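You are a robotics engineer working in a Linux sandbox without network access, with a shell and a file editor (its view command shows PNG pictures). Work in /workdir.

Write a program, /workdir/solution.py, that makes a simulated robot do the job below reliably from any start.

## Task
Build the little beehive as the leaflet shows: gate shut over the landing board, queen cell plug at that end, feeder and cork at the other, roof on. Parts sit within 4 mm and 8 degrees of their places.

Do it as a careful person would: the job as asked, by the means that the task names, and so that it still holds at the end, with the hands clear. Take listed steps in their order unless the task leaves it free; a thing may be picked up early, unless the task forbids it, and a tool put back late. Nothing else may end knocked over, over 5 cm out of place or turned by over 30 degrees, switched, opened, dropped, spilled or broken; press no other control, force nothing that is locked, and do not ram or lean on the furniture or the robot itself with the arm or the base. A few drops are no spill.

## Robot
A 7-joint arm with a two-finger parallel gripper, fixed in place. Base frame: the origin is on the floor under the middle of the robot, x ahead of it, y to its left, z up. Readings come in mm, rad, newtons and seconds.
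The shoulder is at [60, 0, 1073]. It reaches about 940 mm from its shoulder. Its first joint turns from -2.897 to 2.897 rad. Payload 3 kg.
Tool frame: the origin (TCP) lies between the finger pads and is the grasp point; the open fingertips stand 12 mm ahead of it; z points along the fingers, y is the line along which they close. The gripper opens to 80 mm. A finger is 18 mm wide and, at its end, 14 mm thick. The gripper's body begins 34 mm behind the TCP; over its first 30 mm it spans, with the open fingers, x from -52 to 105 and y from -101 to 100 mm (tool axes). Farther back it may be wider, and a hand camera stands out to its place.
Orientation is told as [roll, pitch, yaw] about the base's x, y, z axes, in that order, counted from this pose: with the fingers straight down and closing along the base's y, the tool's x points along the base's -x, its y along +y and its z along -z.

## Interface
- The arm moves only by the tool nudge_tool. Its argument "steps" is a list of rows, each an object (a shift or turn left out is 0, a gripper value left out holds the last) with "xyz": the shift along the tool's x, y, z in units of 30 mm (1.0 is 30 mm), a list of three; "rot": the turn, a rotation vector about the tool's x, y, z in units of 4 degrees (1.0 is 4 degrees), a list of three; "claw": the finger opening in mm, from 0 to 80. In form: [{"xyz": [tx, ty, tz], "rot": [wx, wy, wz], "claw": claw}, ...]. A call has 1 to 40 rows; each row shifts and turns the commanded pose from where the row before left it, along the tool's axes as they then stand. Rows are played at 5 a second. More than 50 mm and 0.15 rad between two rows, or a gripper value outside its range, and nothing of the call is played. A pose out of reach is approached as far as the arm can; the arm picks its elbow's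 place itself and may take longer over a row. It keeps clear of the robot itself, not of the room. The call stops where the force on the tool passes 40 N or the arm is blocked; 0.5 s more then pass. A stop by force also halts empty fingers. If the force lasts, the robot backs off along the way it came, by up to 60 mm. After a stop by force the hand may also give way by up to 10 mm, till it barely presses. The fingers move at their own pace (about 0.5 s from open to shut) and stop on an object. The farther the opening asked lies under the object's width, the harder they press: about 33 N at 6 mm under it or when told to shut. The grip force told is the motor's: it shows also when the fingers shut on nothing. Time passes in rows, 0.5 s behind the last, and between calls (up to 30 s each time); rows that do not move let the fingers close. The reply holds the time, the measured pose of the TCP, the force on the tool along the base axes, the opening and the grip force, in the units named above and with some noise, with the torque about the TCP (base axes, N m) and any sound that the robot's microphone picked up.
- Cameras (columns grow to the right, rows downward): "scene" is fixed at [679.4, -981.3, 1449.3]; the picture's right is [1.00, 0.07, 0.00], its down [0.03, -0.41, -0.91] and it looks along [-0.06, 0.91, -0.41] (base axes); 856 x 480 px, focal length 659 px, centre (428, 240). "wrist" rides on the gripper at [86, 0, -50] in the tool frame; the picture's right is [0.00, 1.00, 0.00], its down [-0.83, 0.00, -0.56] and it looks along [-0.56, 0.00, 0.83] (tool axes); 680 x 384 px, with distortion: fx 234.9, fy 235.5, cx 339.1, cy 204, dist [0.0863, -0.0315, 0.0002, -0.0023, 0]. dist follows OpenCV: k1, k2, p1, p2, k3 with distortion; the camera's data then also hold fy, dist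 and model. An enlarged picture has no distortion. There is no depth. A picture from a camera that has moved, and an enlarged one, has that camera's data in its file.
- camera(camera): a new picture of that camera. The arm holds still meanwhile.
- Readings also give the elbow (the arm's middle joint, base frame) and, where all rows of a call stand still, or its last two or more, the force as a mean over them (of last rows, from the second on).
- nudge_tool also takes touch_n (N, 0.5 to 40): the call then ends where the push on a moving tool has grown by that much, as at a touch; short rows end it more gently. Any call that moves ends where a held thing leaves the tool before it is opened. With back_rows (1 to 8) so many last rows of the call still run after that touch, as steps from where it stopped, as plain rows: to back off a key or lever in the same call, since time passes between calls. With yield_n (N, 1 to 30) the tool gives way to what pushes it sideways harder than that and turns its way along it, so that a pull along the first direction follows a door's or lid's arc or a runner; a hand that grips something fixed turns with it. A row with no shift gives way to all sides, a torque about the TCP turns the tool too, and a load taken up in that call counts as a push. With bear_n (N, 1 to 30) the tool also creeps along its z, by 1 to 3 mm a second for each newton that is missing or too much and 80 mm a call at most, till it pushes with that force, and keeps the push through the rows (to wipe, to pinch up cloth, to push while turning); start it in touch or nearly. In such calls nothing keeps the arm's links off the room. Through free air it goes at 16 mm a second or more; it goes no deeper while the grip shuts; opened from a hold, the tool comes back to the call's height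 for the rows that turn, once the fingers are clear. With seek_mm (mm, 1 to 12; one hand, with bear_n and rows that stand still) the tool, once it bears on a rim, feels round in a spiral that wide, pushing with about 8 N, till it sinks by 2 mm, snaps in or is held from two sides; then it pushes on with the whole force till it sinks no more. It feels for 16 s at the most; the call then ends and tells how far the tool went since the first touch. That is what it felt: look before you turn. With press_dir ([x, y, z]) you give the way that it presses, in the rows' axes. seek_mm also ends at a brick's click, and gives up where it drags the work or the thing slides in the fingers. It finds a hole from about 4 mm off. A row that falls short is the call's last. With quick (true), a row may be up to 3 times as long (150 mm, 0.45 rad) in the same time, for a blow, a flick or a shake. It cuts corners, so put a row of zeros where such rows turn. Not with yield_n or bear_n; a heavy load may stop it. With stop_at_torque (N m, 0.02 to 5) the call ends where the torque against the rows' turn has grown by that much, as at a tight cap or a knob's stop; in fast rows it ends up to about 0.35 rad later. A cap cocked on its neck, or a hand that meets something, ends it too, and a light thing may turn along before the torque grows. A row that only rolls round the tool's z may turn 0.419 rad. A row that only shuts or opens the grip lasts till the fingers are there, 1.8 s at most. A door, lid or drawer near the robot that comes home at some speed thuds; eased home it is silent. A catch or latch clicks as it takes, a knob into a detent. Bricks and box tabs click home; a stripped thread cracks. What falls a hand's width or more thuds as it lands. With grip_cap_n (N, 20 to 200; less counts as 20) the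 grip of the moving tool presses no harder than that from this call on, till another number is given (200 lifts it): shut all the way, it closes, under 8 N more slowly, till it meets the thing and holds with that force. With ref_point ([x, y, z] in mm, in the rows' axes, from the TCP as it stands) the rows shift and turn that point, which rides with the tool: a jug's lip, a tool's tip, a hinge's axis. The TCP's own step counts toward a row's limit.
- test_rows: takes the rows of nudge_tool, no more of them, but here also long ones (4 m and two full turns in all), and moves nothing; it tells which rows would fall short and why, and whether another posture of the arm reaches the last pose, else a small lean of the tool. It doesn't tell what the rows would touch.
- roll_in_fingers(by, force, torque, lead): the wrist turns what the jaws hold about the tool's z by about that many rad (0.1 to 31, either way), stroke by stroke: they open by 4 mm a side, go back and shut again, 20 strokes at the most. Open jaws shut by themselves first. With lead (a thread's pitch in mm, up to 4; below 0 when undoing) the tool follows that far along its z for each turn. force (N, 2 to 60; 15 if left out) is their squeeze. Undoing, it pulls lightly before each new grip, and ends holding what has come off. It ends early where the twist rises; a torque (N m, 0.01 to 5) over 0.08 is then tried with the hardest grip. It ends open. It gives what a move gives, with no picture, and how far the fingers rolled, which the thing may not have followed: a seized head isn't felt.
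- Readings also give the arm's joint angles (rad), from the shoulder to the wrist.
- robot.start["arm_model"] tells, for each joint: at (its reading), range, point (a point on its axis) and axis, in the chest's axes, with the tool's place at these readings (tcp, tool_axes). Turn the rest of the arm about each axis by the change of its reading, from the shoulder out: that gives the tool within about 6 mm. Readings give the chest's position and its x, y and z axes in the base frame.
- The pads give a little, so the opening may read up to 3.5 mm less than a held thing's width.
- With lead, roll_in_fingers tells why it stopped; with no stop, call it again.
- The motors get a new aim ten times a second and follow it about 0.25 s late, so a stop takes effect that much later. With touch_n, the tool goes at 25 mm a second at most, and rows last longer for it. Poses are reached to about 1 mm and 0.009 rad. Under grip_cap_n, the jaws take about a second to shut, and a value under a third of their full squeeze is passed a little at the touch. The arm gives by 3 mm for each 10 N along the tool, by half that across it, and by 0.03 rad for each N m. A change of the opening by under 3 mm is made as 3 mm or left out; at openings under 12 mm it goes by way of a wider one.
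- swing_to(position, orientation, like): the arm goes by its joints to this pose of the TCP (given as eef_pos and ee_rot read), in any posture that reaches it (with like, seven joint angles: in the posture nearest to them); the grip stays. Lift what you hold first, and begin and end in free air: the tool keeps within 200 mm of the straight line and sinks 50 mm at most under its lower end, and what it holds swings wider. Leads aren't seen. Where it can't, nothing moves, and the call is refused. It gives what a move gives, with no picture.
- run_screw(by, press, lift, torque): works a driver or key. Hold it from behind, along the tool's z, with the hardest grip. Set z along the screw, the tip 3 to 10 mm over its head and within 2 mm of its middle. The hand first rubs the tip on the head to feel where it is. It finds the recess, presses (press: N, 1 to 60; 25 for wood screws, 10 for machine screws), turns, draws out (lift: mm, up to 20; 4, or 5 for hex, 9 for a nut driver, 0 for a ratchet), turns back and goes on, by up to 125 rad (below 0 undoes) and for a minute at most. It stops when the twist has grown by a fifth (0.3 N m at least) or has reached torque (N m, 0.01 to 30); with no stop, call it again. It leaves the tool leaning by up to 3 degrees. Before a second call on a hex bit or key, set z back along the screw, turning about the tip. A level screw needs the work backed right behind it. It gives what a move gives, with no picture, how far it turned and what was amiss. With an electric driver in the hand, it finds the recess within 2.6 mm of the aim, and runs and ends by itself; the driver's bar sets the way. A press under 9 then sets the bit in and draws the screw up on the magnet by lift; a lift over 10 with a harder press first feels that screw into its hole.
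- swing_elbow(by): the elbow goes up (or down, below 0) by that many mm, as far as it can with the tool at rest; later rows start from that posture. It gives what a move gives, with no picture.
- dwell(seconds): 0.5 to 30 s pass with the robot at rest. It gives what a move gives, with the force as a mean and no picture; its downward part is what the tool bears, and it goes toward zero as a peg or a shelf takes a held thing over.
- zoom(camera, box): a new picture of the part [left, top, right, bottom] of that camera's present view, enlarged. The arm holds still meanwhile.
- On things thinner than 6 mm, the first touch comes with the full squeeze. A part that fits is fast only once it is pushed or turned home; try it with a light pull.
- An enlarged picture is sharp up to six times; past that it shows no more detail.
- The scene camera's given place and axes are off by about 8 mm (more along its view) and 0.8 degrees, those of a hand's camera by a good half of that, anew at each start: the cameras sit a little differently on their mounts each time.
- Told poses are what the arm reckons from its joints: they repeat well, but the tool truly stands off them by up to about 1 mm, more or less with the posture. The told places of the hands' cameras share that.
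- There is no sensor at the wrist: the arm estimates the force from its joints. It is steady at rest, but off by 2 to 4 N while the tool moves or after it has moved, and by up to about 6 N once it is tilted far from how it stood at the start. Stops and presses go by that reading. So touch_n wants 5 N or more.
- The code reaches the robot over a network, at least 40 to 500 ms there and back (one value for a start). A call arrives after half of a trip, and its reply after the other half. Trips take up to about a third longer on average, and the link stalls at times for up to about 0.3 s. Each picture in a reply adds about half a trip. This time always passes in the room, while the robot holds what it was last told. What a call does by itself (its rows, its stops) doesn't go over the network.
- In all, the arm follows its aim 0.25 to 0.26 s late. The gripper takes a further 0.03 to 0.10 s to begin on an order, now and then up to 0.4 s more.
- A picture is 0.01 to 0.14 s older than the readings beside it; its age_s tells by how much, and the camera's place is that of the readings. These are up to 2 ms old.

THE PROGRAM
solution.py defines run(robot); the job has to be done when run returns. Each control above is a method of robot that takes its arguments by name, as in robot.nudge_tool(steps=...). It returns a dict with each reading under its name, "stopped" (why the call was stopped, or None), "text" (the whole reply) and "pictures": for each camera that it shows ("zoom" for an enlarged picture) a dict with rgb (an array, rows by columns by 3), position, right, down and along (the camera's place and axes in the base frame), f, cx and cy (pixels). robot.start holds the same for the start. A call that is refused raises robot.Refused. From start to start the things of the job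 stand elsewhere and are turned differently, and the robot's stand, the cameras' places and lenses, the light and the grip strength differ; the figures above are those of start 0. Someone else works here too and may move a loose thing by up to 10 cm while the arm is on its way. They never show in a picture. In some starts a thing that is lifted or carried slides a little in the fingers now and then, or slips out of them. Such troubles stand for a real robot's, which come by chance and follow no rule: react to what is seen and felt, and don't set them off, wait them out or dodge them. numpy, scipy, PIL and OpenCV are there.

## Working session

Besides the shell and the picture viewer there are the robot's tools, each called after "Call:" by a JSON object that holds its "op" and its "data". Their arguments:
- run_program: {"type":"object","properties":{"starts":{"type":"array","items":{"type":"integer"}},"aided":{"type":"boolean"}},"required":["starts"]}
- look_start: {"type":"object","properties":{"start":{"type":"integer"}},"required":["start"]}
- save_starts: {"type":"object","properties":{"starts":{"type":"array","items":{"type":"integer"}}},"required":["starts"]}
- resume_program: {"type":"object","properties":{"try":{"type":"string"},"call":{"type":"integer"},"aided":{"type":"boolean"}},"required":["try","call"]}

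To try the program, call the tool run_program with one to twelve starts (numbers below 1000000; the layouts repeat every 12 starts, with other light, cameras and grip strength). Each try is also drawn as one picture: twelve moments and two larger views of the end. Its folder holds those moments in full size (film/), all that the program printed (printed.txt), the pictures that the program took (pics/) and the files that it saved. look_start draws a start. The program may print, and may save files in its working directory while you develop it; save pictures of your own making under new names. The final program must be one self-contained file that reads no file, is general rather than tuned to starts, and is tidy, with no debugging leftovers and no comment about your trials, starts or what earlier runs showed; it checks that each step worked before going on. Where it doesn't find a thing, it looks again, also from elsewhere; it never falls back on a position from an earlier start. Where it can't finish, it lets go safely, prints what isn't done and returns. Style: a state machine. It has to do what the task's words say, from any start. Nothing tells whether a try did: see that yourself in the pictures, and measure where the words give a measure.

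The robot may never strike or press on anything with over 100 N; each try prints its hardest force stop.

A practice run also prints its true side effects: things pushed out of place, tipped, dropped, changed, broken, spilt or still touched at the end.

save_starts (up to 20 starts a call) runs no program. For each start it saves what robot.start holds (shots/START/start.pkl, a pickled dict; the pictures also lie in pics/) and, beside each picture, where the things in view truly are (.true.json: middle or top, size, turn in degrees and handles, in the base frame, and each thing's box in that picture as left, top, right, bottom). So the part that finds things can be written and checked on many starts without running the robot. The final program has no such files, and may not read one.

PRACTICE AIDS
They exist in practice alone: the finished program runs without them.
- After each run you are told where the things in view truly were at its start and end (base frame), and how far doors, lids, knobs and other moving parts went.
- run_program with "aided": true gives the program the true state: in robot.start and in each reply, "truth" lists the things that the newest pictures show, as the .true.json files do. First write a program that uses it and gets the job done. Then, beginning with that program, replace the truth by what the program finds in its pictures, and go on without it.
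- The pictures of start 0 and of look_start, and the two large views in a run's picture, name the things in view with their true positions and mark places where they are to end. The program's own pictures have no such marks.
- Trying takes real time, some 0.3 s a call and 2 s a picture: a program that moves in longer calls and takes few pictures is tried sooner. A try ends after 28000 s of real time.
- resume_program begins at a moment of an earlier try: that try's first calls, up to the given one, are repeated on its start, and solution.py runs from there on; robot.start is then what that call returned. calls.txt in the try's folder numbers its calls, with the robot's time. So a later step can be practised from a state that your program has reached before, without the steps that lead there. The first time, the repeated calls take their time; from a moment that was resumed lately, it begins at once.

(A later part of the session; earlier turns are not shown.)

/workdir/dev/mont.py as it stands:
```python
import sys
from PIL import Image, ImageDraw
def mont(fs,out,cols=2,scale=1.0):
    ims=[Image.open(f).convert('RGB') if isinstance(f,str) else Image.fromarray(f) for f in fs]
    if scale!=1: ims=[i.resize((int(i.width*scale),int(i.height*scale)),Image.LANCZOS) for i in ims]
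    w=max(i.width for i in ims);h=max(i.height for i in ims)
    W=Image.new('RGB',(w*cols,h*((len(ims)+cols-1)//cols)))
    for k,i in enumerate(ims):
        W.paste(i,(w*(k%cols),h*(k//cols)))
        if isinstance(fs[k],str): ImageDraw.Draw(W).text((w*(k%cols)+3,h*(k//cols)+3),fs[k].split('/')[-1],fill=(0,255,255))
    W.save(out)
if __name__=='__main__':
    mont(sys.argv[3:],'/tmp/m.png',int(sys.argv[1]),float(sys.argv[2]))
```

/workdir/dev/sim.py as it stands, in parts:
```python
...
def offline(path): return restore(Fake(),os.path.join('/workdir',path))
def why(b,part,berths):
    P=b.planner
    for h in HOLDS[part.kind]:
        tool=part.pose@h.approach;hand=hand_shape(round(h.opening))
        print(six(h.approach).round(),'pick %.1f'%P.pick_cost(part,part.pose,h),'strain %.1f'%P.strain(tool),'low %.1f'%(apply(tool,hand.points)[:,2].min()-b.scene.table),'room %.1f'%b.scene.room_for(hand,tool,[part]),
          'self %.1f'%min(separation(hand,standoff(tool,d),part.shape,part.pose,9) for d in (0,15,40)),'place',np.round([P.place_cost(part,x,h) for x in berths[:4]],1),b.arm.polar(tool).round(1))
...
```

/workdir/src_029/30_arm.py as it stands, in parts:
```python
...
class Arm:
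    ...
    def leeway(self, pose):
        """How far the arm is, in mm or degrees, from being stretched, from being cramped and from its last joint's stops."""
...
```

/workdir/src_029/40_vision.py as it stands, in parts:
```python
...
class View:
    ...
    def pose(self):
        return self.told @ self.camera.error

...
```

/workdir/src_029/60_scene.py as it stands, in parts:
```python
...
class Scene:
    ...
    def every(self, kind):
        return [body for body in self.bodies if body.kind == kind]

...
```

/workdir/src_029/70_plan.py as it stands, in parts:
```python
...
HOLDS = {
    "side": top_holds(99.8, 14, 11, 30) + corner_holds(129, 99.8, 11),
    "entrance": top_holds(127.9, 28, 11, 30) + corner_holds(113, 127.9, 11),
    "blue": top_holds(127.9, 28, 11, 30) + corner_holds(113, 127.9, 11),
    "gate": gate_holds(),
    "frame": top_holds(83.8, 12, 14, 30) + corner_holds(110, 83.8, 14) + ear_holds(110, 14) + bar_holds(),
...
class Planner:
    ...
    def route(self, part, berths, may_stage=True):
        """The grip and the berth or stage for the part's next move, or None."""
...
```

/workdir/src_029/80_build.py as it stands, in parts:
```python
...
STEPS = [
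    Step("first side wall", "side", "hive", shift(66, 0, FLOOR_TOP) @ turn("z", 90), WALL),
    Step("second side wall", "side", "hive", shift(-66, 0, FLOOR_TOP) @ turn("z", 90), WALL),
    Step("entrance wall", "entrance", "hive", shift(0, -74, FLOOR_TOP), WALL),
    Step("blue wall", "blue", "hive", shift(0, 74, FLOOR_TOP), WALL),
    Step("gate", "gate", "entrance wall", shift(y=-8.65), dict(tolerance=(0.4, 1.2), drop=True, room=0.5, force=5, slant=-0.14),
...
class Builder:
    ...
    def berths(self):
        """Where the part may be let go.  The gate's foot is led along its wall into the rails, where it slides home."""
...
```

Call:
{"op": "run_program", "data": {"starts": [96,97,98,99,100,101,102,103,104,105,106,107]}}

```text
start 96: the program ran to its end; ended at 1096 s after 446 calls; force stops 0; side effects: none; picture: runs/029_start96/film.png
truly, at the start (base frame, mm): hive floor middle [561.0, 330.0, 816.0], turned 138.0 degrees; notched side wall middle [385.0, 442.0, 790.0], turned -45.0 degrees; notched side wall middle [435.0, 491.0, 790.0], turned -45.0 degrees; blue end wall middle [484.0, 541.0, 804.0], turned -45.0 degrees; entrance wall middle [322.0, 378.0, 804.0], turned -45.0 degrees; wax frame middle [212.0, 516.0, 782.0], turned -45.0 degrees; wax frame middle [258.0, 562.0, 782.0], turned -45.0 degrees; wax frame middle [304.0, 608.0, 782.0], turned -45.0 degrees; red feeder middle [578.0, 576.0, 782.0], turned 152.0 degrees; entrance gate middle [546.0, 170.0, 758.0], turned 125.0 degrees; cover board middle [752.0, 325.0, 748.0], turned 49.0 degrees; cover board middle [733.0, 103.0, 748.0], turned -43.0 degrees; queen cell plug middle [624.0, 75.0, 750.0], turned 152.0 degrees; cork stopper middle [697.0, 4.0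, 773.0], turned -45.0 degrees; hive roof middle [891.0, 187.0, 766.0], turned -114.0 degrees
truly, at the end (base frame, mm): hive floor middle [558.0, 332.0, 816.0], turned 135.0 degrees; notched side wall middle [501.0, 368.0, 814.0], turned -135.0 degrees; notched side wall middle [594.0, 275.0, 814.0], turned -135.0 degrees; blue end wall middle [495.0, 269.0, 828.0], turned -45.0 degrees; entrance wall middle [602.0, 377.0, 828.0], turned 135.0 degrees; wax frame middle [212.0, 516.0, 782.0], turned -45.0 degrees; wax frame middle [258.0, 562.0, 782.0], turned -45.0 degrees; wax frame middle [304.0, 608.0, 782.0], turned -45.0 degrees; red feeder middle [578.0, 576.0, 782.0], turned 152.0 degrees; entrance gate middle [536.0, 173.0, 750.0], turned 119.0 degrees; cover board middle [752.0, 325.0, 748.0], turned 49.0 degrees; cover board middle [733.0, 103.0, 748.0], turned -43.0 degrees; queen cell plug middle [624.0, 75.0, 750.0], turned 152.0 degrees; cork stopper middle [697.0, 4.0, 773.0], turned -45.0 degrees; hive roof middle [891.0, 187.0, 766.0], turned -114.0 degrees
Not done: gate, first frame, second frame, third frame, feeder, first cover, second cover, queen cell plug, cork, roof - there is no grip on the gate

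start 97: the program ran to its end; ended at 1108 s after 585 calls; force stops 0; side effects: none; picture: runs/029_start97/film.png
truly, at the start (base frame, mm): hive floor middle [546.0, 502.0, 816.0], turned 133.0 degrees; notched side wall middle [315.0, 513.0, 790.0], turned -45.0 degrees; notched side wall middle [364.0, 562.0, 790.0], turned -45.0 degrees; blue end wall middle [414.0, 612.0, 804.0], turned -45.0 degrees; entrance wall middle [251.0, 449.0, 804.0], turned -45.0 degrees; wax frame middle [141.0, 587.0, 782.0], turned -45.0 degrees; wax frame middle [187.0, 633.0, 782.0], turned -45.0 degrees; wax frame middle [233.0, 679.0, 782.0], turned -45.0 degrees; red feeder middle [361.0, 796.0, 782.0], turned 46.0 degrees; entrance gate middle [422.0, 303.0, 745.0], turned 102.0 degrees; cover board middle [604.0, 321.0, 748.0], turned 12.0 degrees; cover board middle [713.0, 121.0, 748.0], turned -25.0 degrees; queen cell plug middle [504.0, 255.0, 750.0], turned -117.0 degrees; cork stopper middle [626.0, 74.0, 773.0], turned -45.0 degrees; hive roof middle [890.0, 319.0, 766.0], turned -120.0 degrees
truly, at the end (base frame, mm): hive floor middle [549.0, 504.0, 816.0], turned 133.0 degrees; notched side wall middle [583.0, 447.0, 814.0], turned 43.0 degrees; blue end wall middle [483.0, 444.0, 828.0], turned -47.0 degrees; cover board middle [559.0, 516.0, 864.0], turned 133.0 degrees; cover board middle [517.0, 476.0, 864.0], turned 133.0 degrees; hive roof middle [539.0, 494.0, 897.0], turned -47.0 degrees; leaflet middle [716.0, 677.0, 873.0], turned -41.0 degrees
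The hive is built.

start 98: the program ran to its end; ended at 985 s after 556 calls; force stops 0; side effects: none; picture: runs/029_start98/film.png
truly, at the start (base frame, mm): hive floor middle [491.0, 392.0, 816.0], turned 125.0 degrees; notched side wall middle [315.0, 513.0, 790.0], turned -45.0 degrees; notched side wall middle [364.0, 562.0, 790.0], turned -45.0 degrees; blue end wall middle [414.0, 612.0, 804.0], turned -45.0 degrees; entrance wall middle [251.0, 449.0, 804.0], turned -45.0 degrees; wax frame middle [141.0, 587.0, 782.0], turned -45.0 degrees; wax frame middle [187.0, 633.0, 782.0], turned -45.0 degrees; wax frame middle [233.0, 679.0, 782.0], turned -45.0 degrees; red feeder middle [367.0, 839.0, 782.0], turned 175.0 degrees; entrance gate middle [410.0, 208.0, 745.0], turned -123.0 degrees; cover board middle [629.0, 274.0, 748.0], turned -144.0 degrees; cover board middle [680.0, 106.0, 748.0], turned 138.0 degrees; queen cell plug middle [497.0, 175.0, 750.0], turned 105.0 degrees; cork stopper middle [626.0, 74.0, 773.0], turned -45.0 degrees; hive roof middle [836.0, 241.0, 766.0], turned 42.0 degrees
truly, at the end (base frame, mm): hive floor middle [494.0, 395.0, 816.0], turned 125.0 degrees; notched side wall middle [444.0, 441.0, 814.0], turned -145.0 degrees; blue end wall middle [420.0, 344.0, 828.0], turned -55.0 degrees; hive roof middle [482.0, 386.0, 897.0], turned 125.0 degrees; leaflet middle [631.0, 637.0, 873.0], turned -55.0 degrees
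The hive is built.

start 99: the program ran to its end; ended at 876 s after 554 calls; force stops 0; side effects: none; picture: runs/029_start99/film.png
truly, at the start (base frame, mm): hive floor middle [593.0, 309.0, 816.0], turned -43.0 degrees; notched side wall middle [421.0, 407.0, 790.0], turned -45.0 degrees; notched side wall middle [470.0, 456.0, 790.0], turned -45.0 degrees; blue end wall middle [520.0, 506.0, 804.0], turned -45.0 degrees; entrance wall middle [357.0, 343.0, 804.0], turned -45.0 degrees; wax frame middle [247.0, 481.0, 782.0], turned -45.0 degrees; wax frame middle [293.0, 527.0, 782.0], turned -45.0 degrees; wax frame middle [339.0, 573.0, 782.0], turned -45.0 degrees; red feeder middle [521.0, 683.0, 782.0], turned -63.0 degrees; entrance gate middle [676.0, 123.0, 745.0], turned 54.0 degrees; cover board middle [780.0, 259.0, 748.0], turned 47.0 degrees; cover board middle [817.0, 43.0, 748.0], turned -52.0 degrees; queen cell plug middle [534.0, 156.0, 750.0], turned 77.0 degrees; cork stopper middle [732.0, -32.0, 773.0], turned -45.0 degrees; hive roof middle [917.0, 177.0, 766.0], turned -54.0 degrees
truly, at the end (base frame, mm): hive floor middle [592.0, 308.0, 816.0], turned -43.0 degrees; notched side wall middle [650.0, 274.0, 814.0], turned -133.0 degrees; entrance wall middle [549.0, 262.0, 828.0], turned -43.0 degrees; entrance gate middle [540.0, 253.0, 809.0], turned -43.0 degrees; cover board middle [622.0, 340.0, 864.0], turned 137.0 degrees; cover board middle [582.0, 297.0, 864.0], turned -43.0 degrees; hive roof middle [602.0, 320.0, 897.0], turned -43.0 degrees; leaflet middle [817.0, 549.0, 873.0], turned -43.0 degrees
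The hive is built.

start 100: the program ran to its end; ended at 1044 s after 575 calls; force stops 0; side effects: none; picture: runs/029_start100/film.png
truly, at the start (base frame, mm): hive floor middle [522.0, 311.0, 816.0], turned -43.0 degrees; notched side wall middle [385.0, 442.0, 790.0], turned -45.0 degrees; notched side wall middle [435.0, 491.0, 790.0], turned -45.0 degrees; blue end wall middle [484.0, 541.0, 804.0], turned -45.0 degrees; entrance wall middle [322.0, 378.0, 804.0], turned -45.0 degrees; wax frame middle [212.0, 516.0, 782.0], turned -45.0 degrees; wax frame middle [258.0, 562.0, 782.0], turned -45.0 degrees; wax frame middle [304.0, 608.0, 782.0], turned -45.0 degrees; red feeder middle [389.0, 726.0, 782.0], turned 120.0 degrees; entrance gate middle [552.0, 142.0, 785.0], turned -45.0 degrees; cover board middle [693.0, 244.0, 748.0], turned 40.0 degrees; cover board middle [758.0, 42.0, 748.0], turned -37.0 degrees; queen cell plug middle [578.0, 189.0, 750.0], turned -175.0 degrees; cork stopper middle [697.0, 4.0, 773.0], turned -45.0 degrees; hive roof middle [924.0, 161.0, 766.0], turned -60.0 degrees
truly, at the end (base frame, mm): hive floor middle [522.0, 310.0, 816.0], turned -43.0 degrees; notched side wall middle [580.0, 275.0, 814.0], turned -133.0 degrees; entrance wall middle [479.0, 263.0, 828.0], turned -43.0 degrees; entrance gate middle [470.0, 254.0, 809.0], turned -43.0 degrees; cover board middle [511.0, 298.0, 864.0], turned 137.0 degrees; cover board middle [553.0, 341.0, 864.0], turned -44.0 degrees; hive roof middle [531.0, 320.0, 897.0], turned -43.0 degrees; leaflet middle [766.0, 556.0, 873.0], turned -55.0 degrees
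The hive is built.

start 101: the program ran to its end; ended at 582 s after 244 calls; force stops 0; side effects: none; picture: runs/029_start101/film.png
truly, at the start (base frame, mm): hive floor middle [471.0, 363.0, 816.0], turned -46.0 degrees; notched side wall middle [350.0, 477.0, 790.0], turned -45.0 degrees; notched side wall middle [400.0, 527.0, 790.0], turned -45.0 degrees; blue end wall middle [449.0, 576.0, 804.0], turned -45.0 degrees; entrance wall middle [286.0, 414.0, 804.0], turned -45.0 degrees; wax frame middle [177.0, 552.0, 782.0], turned -45.0 degrees; wax frame middle [223.0, 598.0, 782.0], turned -45.0 degrees; wax frame middle [269.0, 643.0, 782.0], turned -45.0 degrees; red feeder middle [381.0, 735.0, 782.0], turned -171.0 degrees; entrance gate middle [589.0, 206.0, 745.0], turned 115.0 degrees; cover board middle [630.0, 315.0, 748.0], turned 58.0 degrees; cover board middle [688.0, 156.0, 748.0], turned -45.0 degrees; queen cell plug middle [575.0, 85.0, 750.0], turned -136.0 degrees; cork stopper middle [661.0, 39.0, 773.0], turned -45.0 degrees; hive roof middle [905.0, 221.0, 766.0], turned 21.0 degrees
truly, at the end (base frame, mm): hive floor middle [471.0, 363.0, 816.0], turned -46.0 degrees; notched side wall middle [350.0, 477.0, 790.0], turned -45.0 degrees; notched side wall middle [528.0, 326.0, 814.0], turned 44.0 degrees; blue end wall middle [449.0, 576.0, 804.0], turned -45.0 degrees; entrance wall middle [286.0, 414.0, 804.0], turned -45.0 degrees; wax frame middle [177.0, 552.0, 782.0], turned -45.0 degrees; wax frame middle [223.0, 598.0, 782.0], turned -45.0 degrees; wax frame middle [269.0, 643.0, 782.0], turned -45.0 degrees; red feeder middle [381.0, 735.0, 782.0], turned -171.0 degrees; entrance gate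 middle [589.0, 206.0, 745.0], turned 115.0 degrees; cover board middle [630.0, 315.0, 748.0], turned 58.0 degrees; cover board middle [688.0, 156.0, 748.0], turned -45.0 degrees; queen cell plug middle [575.0, 85.0, 750.0], turned -136.0 degrees; cork stopper middle [661.0, 39.0, 773.0], turned -45.0 degrees; hive roof middle [905.0, 221.0, 766.0], turned 21.0 degrees; leaflet middle [678.0, 597.0, 873.0], turned -43.0 degrees
Not done: second side wall, entrance wall, blue wall, gate, first frame, second frame, third frame, feeder, first cover, second cover, queen cell plug, cork, roof - there is no grip on the second side wall

start 102: the program ran to its end; ended at 2505 s after 1839 calls; force stops 0; side effects: none; picture: runs/029_start102/film.png
truly, at the start (base frame, mm): hive floor middle [538.0, 376.0, 816.0], turned -39.0 degrees; notched side wall middle [385.0, 513.0, 790.0], turned -45.0 degrees; notched side wall middle [435.0, 562.0, 790.0], turned -45.0 degrees; blue end wall middle [484.0, 612.0, 804.0], turned -45.0 degrees; entrance wall middle [322.0, 449.0, 804.0], turned -45.0 degrees; wax frame middle [212.0, 587.0, 782.0], turned -45.0 degrees; wax frame middle [258.0, 633.0, 782.0], turned -45.0 degrees; wax frame middle [304.0, 679.0, 782.0], turned -45.0 degrees; red feeder middle [400.0, 771.0, 782.0], turned -179.0 degrees; entrance gate middle [449.0, 237.0, 745.0], turned 88.0 degrees; cover board middle [674.0, 297.0, 748.0], turned 48.0 degrees; cover board middle [762.0, 104.0, 748.0], turned -45.0 degrees; queen cell plug middle [609.0, 148.0, 750.0], turned -95.0 degrees; cork stopper middle [697.0, 74.0, 773.0], turned -45.0 degrees; hive roof middle [851.0, 246.0, 766.0], turned 45.0 degrees
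truly, at the end (base frame, mm): hive floor middle [539.0, 375.0, 816.0], turned -40.0 degrees; notched side wall middle [600.0, 344.0, 814.0], turned -130.0 degrees; notched side wall middle [498.0, 429.0, 814.0], turned -130.0 degrees; blue end wall middle [596.0, 443.0, 828.0], turned -40.0 degrees; entrance wall middle [499.0, 326.0, 828.0], turned -40.0 degrees; entrance gate middle [491.0, 317.0, 809.0], turned -40.0 degrees; cover board middle [568.0, 409.0, 864.0], turned 141.0 degrees; cover board middle [532.0, 365.0, 864.0], turned -39.0 degrees; queen cell plug middle [791.0, 42.0, 750.0], turned -6.0 degrees; cork stopper middle [697.0, 74.0, 773.0], turned -45.0 degrees; hive roof middle [851.0, 246.0, 766.0], turned 45.0 degrees
Not done: queen cell plug, cork, roof - the queen cell plug does not go in

start 103: the program ran to its end; ended at 969 s after 573 calls; force stops 0; side effects: none; picture: runs/029_start103/film.png
truly, at the start (base frame, mm): hive floor middle [576.0, 298.0, 816.0], turned -61.0 degrees; notched side wall middle [421.0, 407.0, 790.0], turned -45.0 degrees; notched side wall middle [470.0, 456.0, 790.0], turned -45.0 degrees; blue end wall middle [520.0, 506.0, 804.0], turned -45.0 degrees; entrance wall middle [357.0, 343.0, 804.0], turned -45.0 degrees; wax frame middle [247.0, 481.0, 782.0], turned -45.0 degrees; wax frame middle [293.0, 527.0, 782.0], turned -45.0 degrees; wax frame middle [339.0, 573.0, 782.0], turned -45.0 degrees; red feeder middle [420.0, 707.0, 782.0], turned -109.0 degrees; entrance gate middle [433.0, 188.0, 745.0], turned -115.0 degrees; cover board middle [708.0, 199.0, 748.0], turned 47.0 degrees; cover board middle [754.0, 49.0, 748.0], turned -58.0 degrees; queen cell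 plug middle [560.0, 97.0, 750.0], turned -119.0 degrees; cork stopper middle [732.0, -32.0, 773.0], turned -45.0 degrees; hive roof middle [907.0, 164.0, 766.0], turned 156.0 degrees
truly, at the end (base frame, mm): hive floor middle [574.0, 296.0, 816.0], turned -60.0 degrees; notched side wall middle [619.0, 247.0, 814.0], turned 30.0 degrees; entrance wall middle [519.0, 265.0, 828.0], turned -60.0 degrees; entrance gate middle [508.0, 258.0, 809.0], turned -60.0 degrees; cover board middle [611.0, 319.0, 864.0], turned 120.0 degrees; cover board middle [560.0, 288.0, 864.0], turned -60.0 degrees; hive roof middle [587.0, 304.0, 897.0], turned -60.0 degrees; leaflet middle [763.0, 546.0, 873.0], turned -31.0 degrees
The hive is built.

start 104: the program ran to its end; ended at 1231 s after 735 calls; force stops 0; side effects: none; picture: runs/029_start104/film.png
truly, at the start (base frame, mm): hive floor middle [663.0, 384.0, 816.0], turned -134.0 degrees; notched side wall middle [421.0, 407.0, 790.0], turned -45.0 degrees; notched side wall middle [470.0, 456.0, 790.0], turned -45.0 degrees; blue end wall middle [520.0, 506.0, 804.0], turned -45.0 degrees; entrance wall middle [357.0, 343.0, 804.0], turned -45.0 degrees; wax frame middle [247.0, 481.0, 782.0], turned -45.0 degrees; wax frame middle [293.0, 527.0, 782.0], turned -45.0 degrees; wax frame middle [339.0, 573.0, 782.0], turned -45.0 degrees; red feeder middle [419.0, 663.0, 782.0], turned 125.0 degrees; entrance gate middle [513.0, 227.0, 745.0], turned -40.0 degrees; cover board middle [706.0, 157.0, 748.0], turned 47.0 degrees; cover board middle [774.0, 11.0, 748.0], turned -49.0 degrees; queen cell plug middle [591.0, 157.0, 750.0], turned -166.0 degrees; cork stopper middle [732.0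, -32.0, 773.0], turned -45.0 degrees; hive roof middle [928.0, 114.0, 766.0], turned -55.0 degrees
truly, at the end (base frame, mm): hive floor middle [661.0, 384.0, 816.0], turned -134.0 degrees; notched side wall middle [626.0, 327.0, 814.0], turned -44.0 degrees; blue end wall middle [725.0, 322.0, 828.0], turned -134.0 degrees; entrance gate middle [608.0, 437.0, 809.0], turned -134.0 degrees; cover board middle [651.0, 395.0, 864.0], turned 46.0 degrees; cover board middle [693.0, 353.0, 864.0], turned -134.0 degrees; hive roof middle [672.0, 373.0, 897.0], turned -134.0 degrees; leaflet middle [856.0, 538.0, 873.0], turned -45.0 degrees
The hive is built.

start 105: the program ran to its end; ended at 841 s after 554 calls; force stops 0; side effects: none; picture: runs/029_start105/film.png
truly, at the start (base frame, mm): hive floor middle [586.0, -35.0, 816.0], turned -89.0 degrees; notched side wall middle [585.0, 140.0, 790.0], turned -90.0 degrees; notched side wall middle [655.0, 140.0, 790.0], turned -90.0 degrees; blue end wall middle [725.0, 140.0, 804.0], turned -90.0 degrees; entrance wall middle [495.0, 140.0, 804.0], turned -90.0 degrees; wax frame middle [515.0, 315.0, 782.0], turned -90.0 degrees; wax frame middle [580.0, 315.0, 782.0], turned -90.0 degrees; wax frame middle [645.0, 315.0, 782.0], turned -90.0 degrees; red feeder middle [878.0, 372.0, 782.0], turned -34.0 degrees; entrance gate middle [561.0, -196.0, 745.0], turned 130.0 degrees; cover board middle [665.0, -212.0, 748.0], turned 24.0 degrees; cover board middle [575.0, -397.0, 748.0], turned -95.0 degrees; queen cell plug middle [523.0, -280.0, 750.0], turned 121.0 degrees; cork stopper middle [495.0, -390.0, 773.0], turned -90.0 degrees; hive roof middle [758.0, -495.0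, 766.0], turned 45.0 degrees
truly, at the end (base frame, mm): hive floor middle [583.0, -36.0, 816.0], turned -89.0 degrees; notched side wall middle [599.0, -102.0, 814.0], turned -179.0 degrees; entrance wall middle [520.0, -37.0, 828.0], turned -89.0 degrees; entrance gate middle [508.0, -38.0, 809.0], turned -89.0 degrees; cover board middle [568.0, -36.0, 864.0], turned 91.0 degrees; cover board middle [627.0, -35.0, 864.0], turned -89.0 degrees; hive roof middle [597.0, -36.0, 897.0], turned 91.0 degrees; leaflet middle [952.0, 63.0, 873.0], turned -80.0 degrees
The hive is built.

start 106: the program ran to its end; ended at 983 s after 591 calls; force stops 0; side effects: none; picture: runs/029_start106/film.png
truly, at the start (base frame, mm): hive floor middle [618.0, 310.0, 816.0], turned -44.0 degrees; notched side wall middle [456.0, 442.0, 790.0], turned -45.0 degrees; notched side wall middle [506.0, 491.0, 790.0], turned -45.0 degrees; blue end wall middle [555.0, 541.0, 804.0], turned -45.0 degrees; entrance wall middle [392.0, 378.0, 804.0], turned -45.0 degrees; wax frame middle [283.0, 516.0, 782.0], turned -45.0 degrees; wax frame middle [329.0, 562.0, 782.0], turned -45.0 degrees; wax frame middle [375.0, 608.0, 782.0], turned -45.0 degrees; red feeder middle [543.0, 712.0, 782.0], turned -143.0 degrees; entrance gate middle [511.0, 184.0, 745.0], turned -64.0 degrees; cover board middle [765.0, 247.0, 748.0], turned 48.0 degrees; cover board middle [799.0, 79.0, 748.0], turned -45.0 degrees; queen cell plug middle [645.0, 98.0, 750.0], turned 123.0 degrees; cork stopper middle [767.0, 4.0, 773.0], turned -45.0 degrees; hive roof middle [922.0, 180.0, 766.0], turned 47.0 degrees
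truly, at the end (base frame, mm): hive floor middle [617.0, 306.0, 816.0], turned -44.0 degrees; notched side wall middle [674.0, 271.0, 814.0], turned -134.0 degrees; entrance wall middle [572.0, 261.0, 828.0], turned -44.0 degrees; entrance gate middle [564.0, 252.0, 809.0], turned -44.0 degrees; cover board middle [647.0, 338.0, 864.0], turned 136.0 degrees; cover board middle [606.0, 295.0, 864.0], turned -44.0 degrees; hive roof middle [628.0, 316.0, 897.0], turned 136.0 degrees; leaflet middle [884.0, 548.0, 873.0], turned -48.0 degrees
The hive is built.

start 107: the program ran to its end; ended at 1401 s after 708 calls; force stops 1, the hardest at 58 N; side effects: none; picture: runs/029_start107/film.png
truly, at the start (base frame, mm): hive floor middle [491.0, 423.0, 816.0], turned 128.0 degrees; notched side wall middle [350.0, 548.0, 790.0], turned -45.0 degrees; notched side wall middle [400.0, 598.0, 790.0], turned -45.0 degrees; blue end wall middle [449.0, 647.0, 804.0], turned -45.0 degrees; entrance wall middle [286.0, 484.0, 804.0], turned -45.0 degrees; wax frame middle [177.0, 622.0, 782.0], turned -45.0 degrees; wax frame middle [223.0, 668.0, 782.0], turned -45.0 degrees; wax frame middle [269.0, 714.0, 782.0], turned -45.0 degrees; red feeder middle [398.0, 769.0, 782.0], turned 137.0 degrees; entrance gate middle [576.0, 292.0, 745.0], turned 117.0 degrees; cover board middle [696.0, 382.0, 748.0], turned 48.0 degrees; cover board middle [723.0, 175.0, 748.0], turned -45.0 degrees; queen cell plug middle [578.0, 191.0, 750.0], turned -31.0 degrees; cork stopper middle [661.0, 110.0, 773.0], turned -45.0 degrees; hive roof middle [913.0, 274.0, 766.0], turned 87.0 degrees
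truly, at the end (base frame, mm): hive floor middle [495.0, 426.0, 816.0], turned 128.0 degrees; notched side wall middle [525.0, 366.0, 814.0], turned -142.0 degrees; blue end wall middle [426.0, 371.0, 828.0], turned -52.0 degrees; cover board middle [462.0, 399.0, 864.0], turned 129.0 degrees; cover board middle [507.0, 436.0, 864.0], turned -52.0 degrees; hive roof middle [484.0, 417.0, 897.0], turned 128.0 degrees; leaflet middle [714.0, 706.0, 873.0], turned -49.0 degrees
The hive is built.
```

```bash
cd /workdir; W=420 ./inj 029
```

```text
== 029_start100 [574 1327s] ST
  [330] NOMINAL !330:fingers met something at first cov >found[713 177 748] up [-0 0 1] >place >shove OK
== 029_start101 [243 905s] STA
  [71] NOMINAL !71:there is no grip on second side wa >found[350 478 789] up [0 0 1] !93:there is no grip on second side wa >found[350 478 789] up [0 -0 1] !113:there is no grip on second side wa >found[350 478 789] up [0 -0 1] !133:there is no grip on second side wa >found[350 478 789] up [0 -0 1] !154:there is no grip on second side wa >found[350 478 789] up [0 -0 1] !177:there is no grip on second side wa >found[3
== 029_start102 [1838 3025s] S
  [593] NOMINAL !593:queen cell plug does not go in >found[622 248 749] up [0 1 0] >stage >place !762:queen cell plug does not go in >found[789 45 750] up [-0 1 -0] >place !927:queen cell plug does not go in >found[788 45 750] up [0 1 0] >place !1078:queen cell plug does not go in >found[788 45 749] up [-0 1 -0.01] >place !1225:queen cell plug does not go in >found[789 45 750] up [-0 1 -0] >place !1392:queen cell plu
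== 029_start103 [572 1261s] ST
== 029_start104 [734 1536s] ST
  [33] NOMINAL !33:hive's floor does not show well en OK
  [252] NOMINAL !252:arm did not arrive (stopped in row !252:first frame slipped out of fingers >found[245 485 782] up [-0 -0 1] >place >shove OK
  [513] NOMINAL !513:plug is not where it was >found[601 170 748] up [0 0.97 0.24] >stage >place OK
  [658] NOMINAL !658:arm did not arrive (stopped in row !658:roof slipped out of fingers >found[830 130 765] up [-0.01 0 1 ] >place !688:arm did not arrive (stopped in row !688:roof slipped out of fingers >found[829 135 765] up [0 -0 1] >place OK
== 029_start105 [553 1135s] ST
== 029_start106 [590 1311s] ST
== 029_start107 [707 1633s] ST
  [185] NOMINAL !185:gate does not go in >found[612 272 743] up [-0.03 0.97 0.23] >stage >place OK
  [410] NOMINAL !410:arm did not arrive (stopped in row !414:arm did not arrive (out of reach) >found[299 631 782] up [0 0 1] >place >shove OK
== 029_start96 [445 1491s] ST
  [57] NOMINAL !57:arm did not arrive (stopped in row !57:first side wall slipped out of fin >found[384 443 790] up [0 -0 1] >place !86:arm did not arrive (stopped in row !86:first side wall slipped out of fin >found[384 444 789] up [0 0 1] >place OK
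  [141] NOMINAL !141:arm did not arrive (stopped in row !141:second side wall slipped out of fi >found[428 498 790] up [-0 0 1] >place OK
  [258] NOMINAL !258:arm did not arrive (stopped in row !258:gate slipped out of fingers >found[536 172 752] up [-0.85 0.53 0.01] >drag !294:gate is not where it was >found[536 173 750] up [-0.54 0.83 0.12] !319:there is no grip on gate >found[536 174 750] up [-0.54 0.83 0.11] !344:there is no grip on gate >found[536 173 750] up [-0.53 0.84 0.12] !369:there is no grip on gate >found[536 174 750] up [-0.54 0.83 0.12] 
== 029_start97 [584 1363s] ST
  [399] NOMINAL !399:fingers met something at second co >found[749 76 748] up [-0 -0.01 1 ] >place OK
== 029_start98 [555 1302s] ST
== 029_start99 [553 1222s] ST
```

```bash
cd /workdir; W=200 ./lgs 029_start101 "found" 40 | cut -c1-220 | head -60; ls runs/029_start101 | head -40
```

```text
[33 88s] found roof 1.14 [906. 223. 765.]
[33 97s] found side 1.06 [350. 479. 788.]
[33 97s] found side 1.04 [399. 528. 788.]
[33 106s] found blue 1.06 [449. 578. 802.]
[33 118s] found entrance 1.07 [287. 414. 804.]
[33 131s] found frame 0.81 [269. 645. 782.]
[33 131s] found frame 0.81 [223. 599. 781.]
[33 131s] found frame 0.73 [177. 553. 781.]
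[33 143s] found feeder 0.91 [381. 736. 780.]
[33 158s] found wall rack 0.92 [365. 493. 748.]
[33 182s] found frame rack 0.88 [247. 622. 748.]
[33 197s] found cover 0.89 [630. 316. 746.]
[33 197s] found cover 0.83 [688. 157. 747.]
[33 207s] found block 0.91 [640. 62. 754.]
[33 218s] found stand 0.88 [523. 185. 749.]
[33 270s] found gate 0.97 [589. 207. 742.]
[33 284s] found plug 0.84 [575. 86. 749.]
[33 293s] found cork 1.08 [661. 40. 772.]
[36 313s] confirm hive 0.83 [0.05 0.07 0.05]
[39 316s] table 738.3133672298347 740.1032313874437 [('hive', array([471., 364., 821.])), ('easel', array([677., 597., 877.])), ('roof', array([906., 223., 765.])), ('side', array([350., 479., 788.]))
[39 324s] CHECKPOINT 39 0 table 740.1
[40 326s] route hold [0. 0. 97.8 0. 180. 0. ] tool polar [57.26 627.67 837.83 0. -0. -102.24] berth hive [34.94 570.86 861.51 0. -0. 8.93]
[40 326s] STATE grasp first side wall
[43 329s] sight side 1.18 [-0.04 -0.08 -0.17 0.05 -0. 0.08]
[46 332s] gap 10.7
[49 340s] confirm hive 0.85 [0.09 -0.22 -0.06]
[52 343s] SLID
[52 343s] line 148 miss [1.33 1.46] [1.28 0.99 -7.13 -0.06 -0.24 0.41] merit 0.83 grip [-0.52 0.71 7.41 0.17 -0.06 -0.03] anchor 0.84 [0.17 -0.11 -0.01]
[54 345s] line 132 miss [1.2 0.16] [-1.2 0.06 0.31 0.2 0.21 -0.09] merit 0.83 grip [-0.5 0.68 7.4 0.17 -0.03 -0.01] anchor 0.82 [-0.24 -0. 0. ]
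[56 347s] line 132 miss [0.75 0.32] [0.74 0.16 0.15 -0.08 -0.23 -0.14] merit 0.85 grip [-0.51 0.67 7.41 0.17 -0.03 -0. ] anchor 0.83 [0.29 0.38 0.04]
[58 349s] line 132 miss [0.66 0.26] [0.65 0.08 0.11 -0.08 -0.2 -0.16] merit 0.85 grip [-0.51 0.67 7.41 0.17 -0.04 -0. ] anchor 0.83 [0.06 0.07 0.01]
[60 352s] line 132 miss [0.21 0.73] [-0.17 0.25 -0.1 0.16 0.23 0.43] merit 0.83 grip [-0.53 0.67 7.43 0.17 -0.05 0. ] anchor 0.84 [-0.21 -0.34 -0.08]
[62 354s] line 132 miss [0.53 0.26] [0.52 -0.18 -0.07 -0.07 -0.22 -0.07] merit 0.85 grip [-0.51 0.68 7.41 0.16 -0.04 -0.01] anchor 0.85 [0.06 0.13 0.01]
[63 361s] down (0, 0) height 0.5 [-0.3 0.2 0.6]
[66 364s] STATE check first side wall
[71 370s] confirm hive 0.8 [-0.24 0.33 0.05]
[71 371s] measure [1.1 1.07] [0.15 0.31 0.05] 0.2
[71 371s] CHECKPOINT 71 1 table 740.1
[71 372s] STATE drag second side wall
[71 372s] SETBACK there is no grip on the second side wall
calls.txt
ck39.pkl
ck71.pkl
film
film.png
log.txt
pics
printed.txt
solution.py
v043_sight_side.jpg
v052_line_side.jpg
v054_line_side.jpg
v056_line_side.jpg
v058_line_side.jpg
v060_line_side.jpg
v062_line_side.jpg
v071_check0_side.jpg
v071_check1_side.jpg
v093_refind_side.jpg
v113_refind_side.jpg
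v133_refind_side.jpg
v154_refind_side.jpg
v177_refind_side.jpg
v198_refind_side.jpg
v221_refind_side.jpg
v242_refind_side.jpg
```

```bash
cd /workdir; cat > /tmp/a.py <<'E'
exec(open('/workdir/dev/sim.py').read())
b=offline('runs/029_start101/ck71.pkl');st=STEPS[1];b.step=st
b.part=[x for x in b.scene.every('side') if x not in b.built.values()][0]
B=b.berths()
HOLDS['side']=HOLDS['side'][:10]
why(b,b.part,B)
print(b.planner.route(b.part,B))
for h in HOLDS['side'][:10]:
    print([np.round(b.arm.leeway(x.pose@h.pose)) for x in B], np.round(b.arm.leeway(b.part.pose@h.pose)))
E
python3 /tmp/a.py; sed -n 70,78p runs/029_start101/calls.txt | cut -c1-200; ./lgs 029_start101 "CHECKPOINT 71" 30 | cut -c1-200
```

```text
[  0.   0.  98.   0. 180.   0.] pick inf strain 0.4 low 85.5 room 1.5 self 9.0 place [1.5 2.1] [ 58.8 559.3 837.6   0.   -0.   76.2]
[   0.    0.   98. -180.    0.    0.] pick inf strain 1.3 low 85.5 room 1.5 self 9.0 place [2.1 1.5] [  58.8  559.3  837.6    0.    -0.  -103.8]
[  0.   0. 100.   0. 165.   0.] pick inf strain 0.7 low 85.5 room -2.7 self 9.0 place [inf inf] [ 58.8 559.3 839.6   0.3  -0.1  76.2]
[   0.    0.  100. -178.    0.  -23.] pick inf strain 0.9 low 85.5 room -2.7 self 9.0 place [inf inf] [  58.8  559.3  839.6    0.3   -0.1 -103.8]
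[   0.    0.  100.   -0. -165.   -0.] pick inf strain 0.5 low 85.5 room -2.5 self 9.0 place [inf inf] [ 58.8 559.3 839.6  -0.3   0.1  76.2]
[  0.   0. 100. 178.  -0. -23.] pick inf strain inf low 85.5 room -2.5 self 9.0 place [inf inf] [  58.8  559.3  839.6   -0.3    0.1 -103.8]
[  0.   0. 101.   0. 150.   0.] pick inf strain 1.3 low 85.5 room -6.9 self 9.0 place [inf inf] [ 58.8 559.3 840.5   0.5  -0.1  76.2]
[   0.    0.  101. -174.    0.  -47.] pick inf strain 1.3 low 85.5 room -6.9 self 9.0 place [inf inf] [  58.8  559.3  840.5    0.5   -0.1 -103.8]
[   0.    0.  101.   -0. -150.   -0.] pick inf strain 0.8 low 85.5 room -6.8 self 9.0 place [inf inf] [ 58.8 559.3 840.5  -0.5   0.1  76.2]
[  0.   0. 101. 174.  -0. -47.] pick inf strain inf low 85.5 room -6.8 self 9.0 place [inf inf] [  58.8  559.3  840.5   -0.5    0.1 -103.8]
None
[array([242.,  52., 115.]), array([242.,  52.,  33.])] [248.  49. 132.]
[array([242.,  52.,  33.]), array([242.,  52., 115.])] [248.  49.  16.]
[array([291.,  29., 111.]), array([185.,  75.,  32.])] [253.  38. 109.]
[array([291.,  29.,  37.]), array([185.,  75., 116.])] [253.  38.  39.]
[array([185.,  75., 116.]), array([291.,  29.,  37.])] [230.  55. 151.]
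[array([185.,  75.,  32.]), array([291.,  29., 111.])] [230.  55.  -3.]
[array([326.,   6.,  85.]), array([127.,  96.,  32.])] [248.  21.  88.]
[array([326.,   6.,  63.]), array([127.,  96., 116.])] [248.  21.  60.]
[array([127.,  96., 116.]), array([326.,   6.,  63.])] [206.  55. 164.]
[array([127.,  96.,  32.]), array([326.,   6.,  85.])] [206.  55. -16.]
70 135.2 s nudge_tool
71 135.3 s zoom
72 137.1 s nudge_tool
73 137.8 s nudge_tool
74 141.1 s nudge_tool
75 141.2 s zoom
76 142.1 s nudge_tool
77 144.8 s nudge_tool
78 144.8 s zoom
[71 371s] CHECKPOINT 71 1 table 740.1
[71 372s] STATE drag second side wall
[71 372s] SETBACK there is no grip on the second side wall
[71 372s] STATE recover second side wall
[93 424s] refind side [350. 479. 790.] (1.09, array([350., 478., 789.]), array([0., 0., 1.]))
[93 424s] refound side [350. 478. 789.] up [0. 0. 1.]
[93 424s] STATE drag second side wall
[93 424s] SETBACK there is no grip on the second side wall
[93 424s] STATE recover second side wall
[113 486s] refind side [350. 479. 790.] (1.09, array([350., 478., 789.]), array([0., -0., 1.]))
[113 486s] refound side [350. 478. 789.] up [0. -0. 1.]
[113 486s] STATE drag second side wall
[113 486s] SETBACK there is no grip on the second side wall
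[113 486s] STATE recover second side wall
[133 550s] refind side [350. 478. 789.] (1.11, array([350., 478., 789.]), array([0., -0., 1.]))
[133 551s] refound side [350. 478. 789.] up [0. -0. 1.]
[133 551s] STATE drag second side wall
[133 551s] SETBACK there is no grip on the second side wall
[133 551s] STATE recover second side wall
[154 623s] refind side [350. 478. 789.] (1.09, array([350., 478., 789.]), array([0., -0., 1.]))
[154 623s] refound side [350. 478. 789.] up [0. -0. 1.]
[154 623s] STATE drag second side wall
[154 623s] SETBACK there is no grip on the second side wall
[154 623s] STATE recover second side wall
[177 691s] refind side [350. 478. 790.] (1.08, array([350., 478., 789.]), array([0., -0., 1.]))
[177 691s] refound side [350. 478. 789.] up [0. -0. 1.]
[177 691s] STATE drag second side wall
[177 691s] SETBACK there is no grip on the second side wall
[177 691s] STATE recover second side wall
[198 754s] refind side [351. 479. 790.] (1.08, array([350., 478., 789.]), array([0., -0., 1.]))
```

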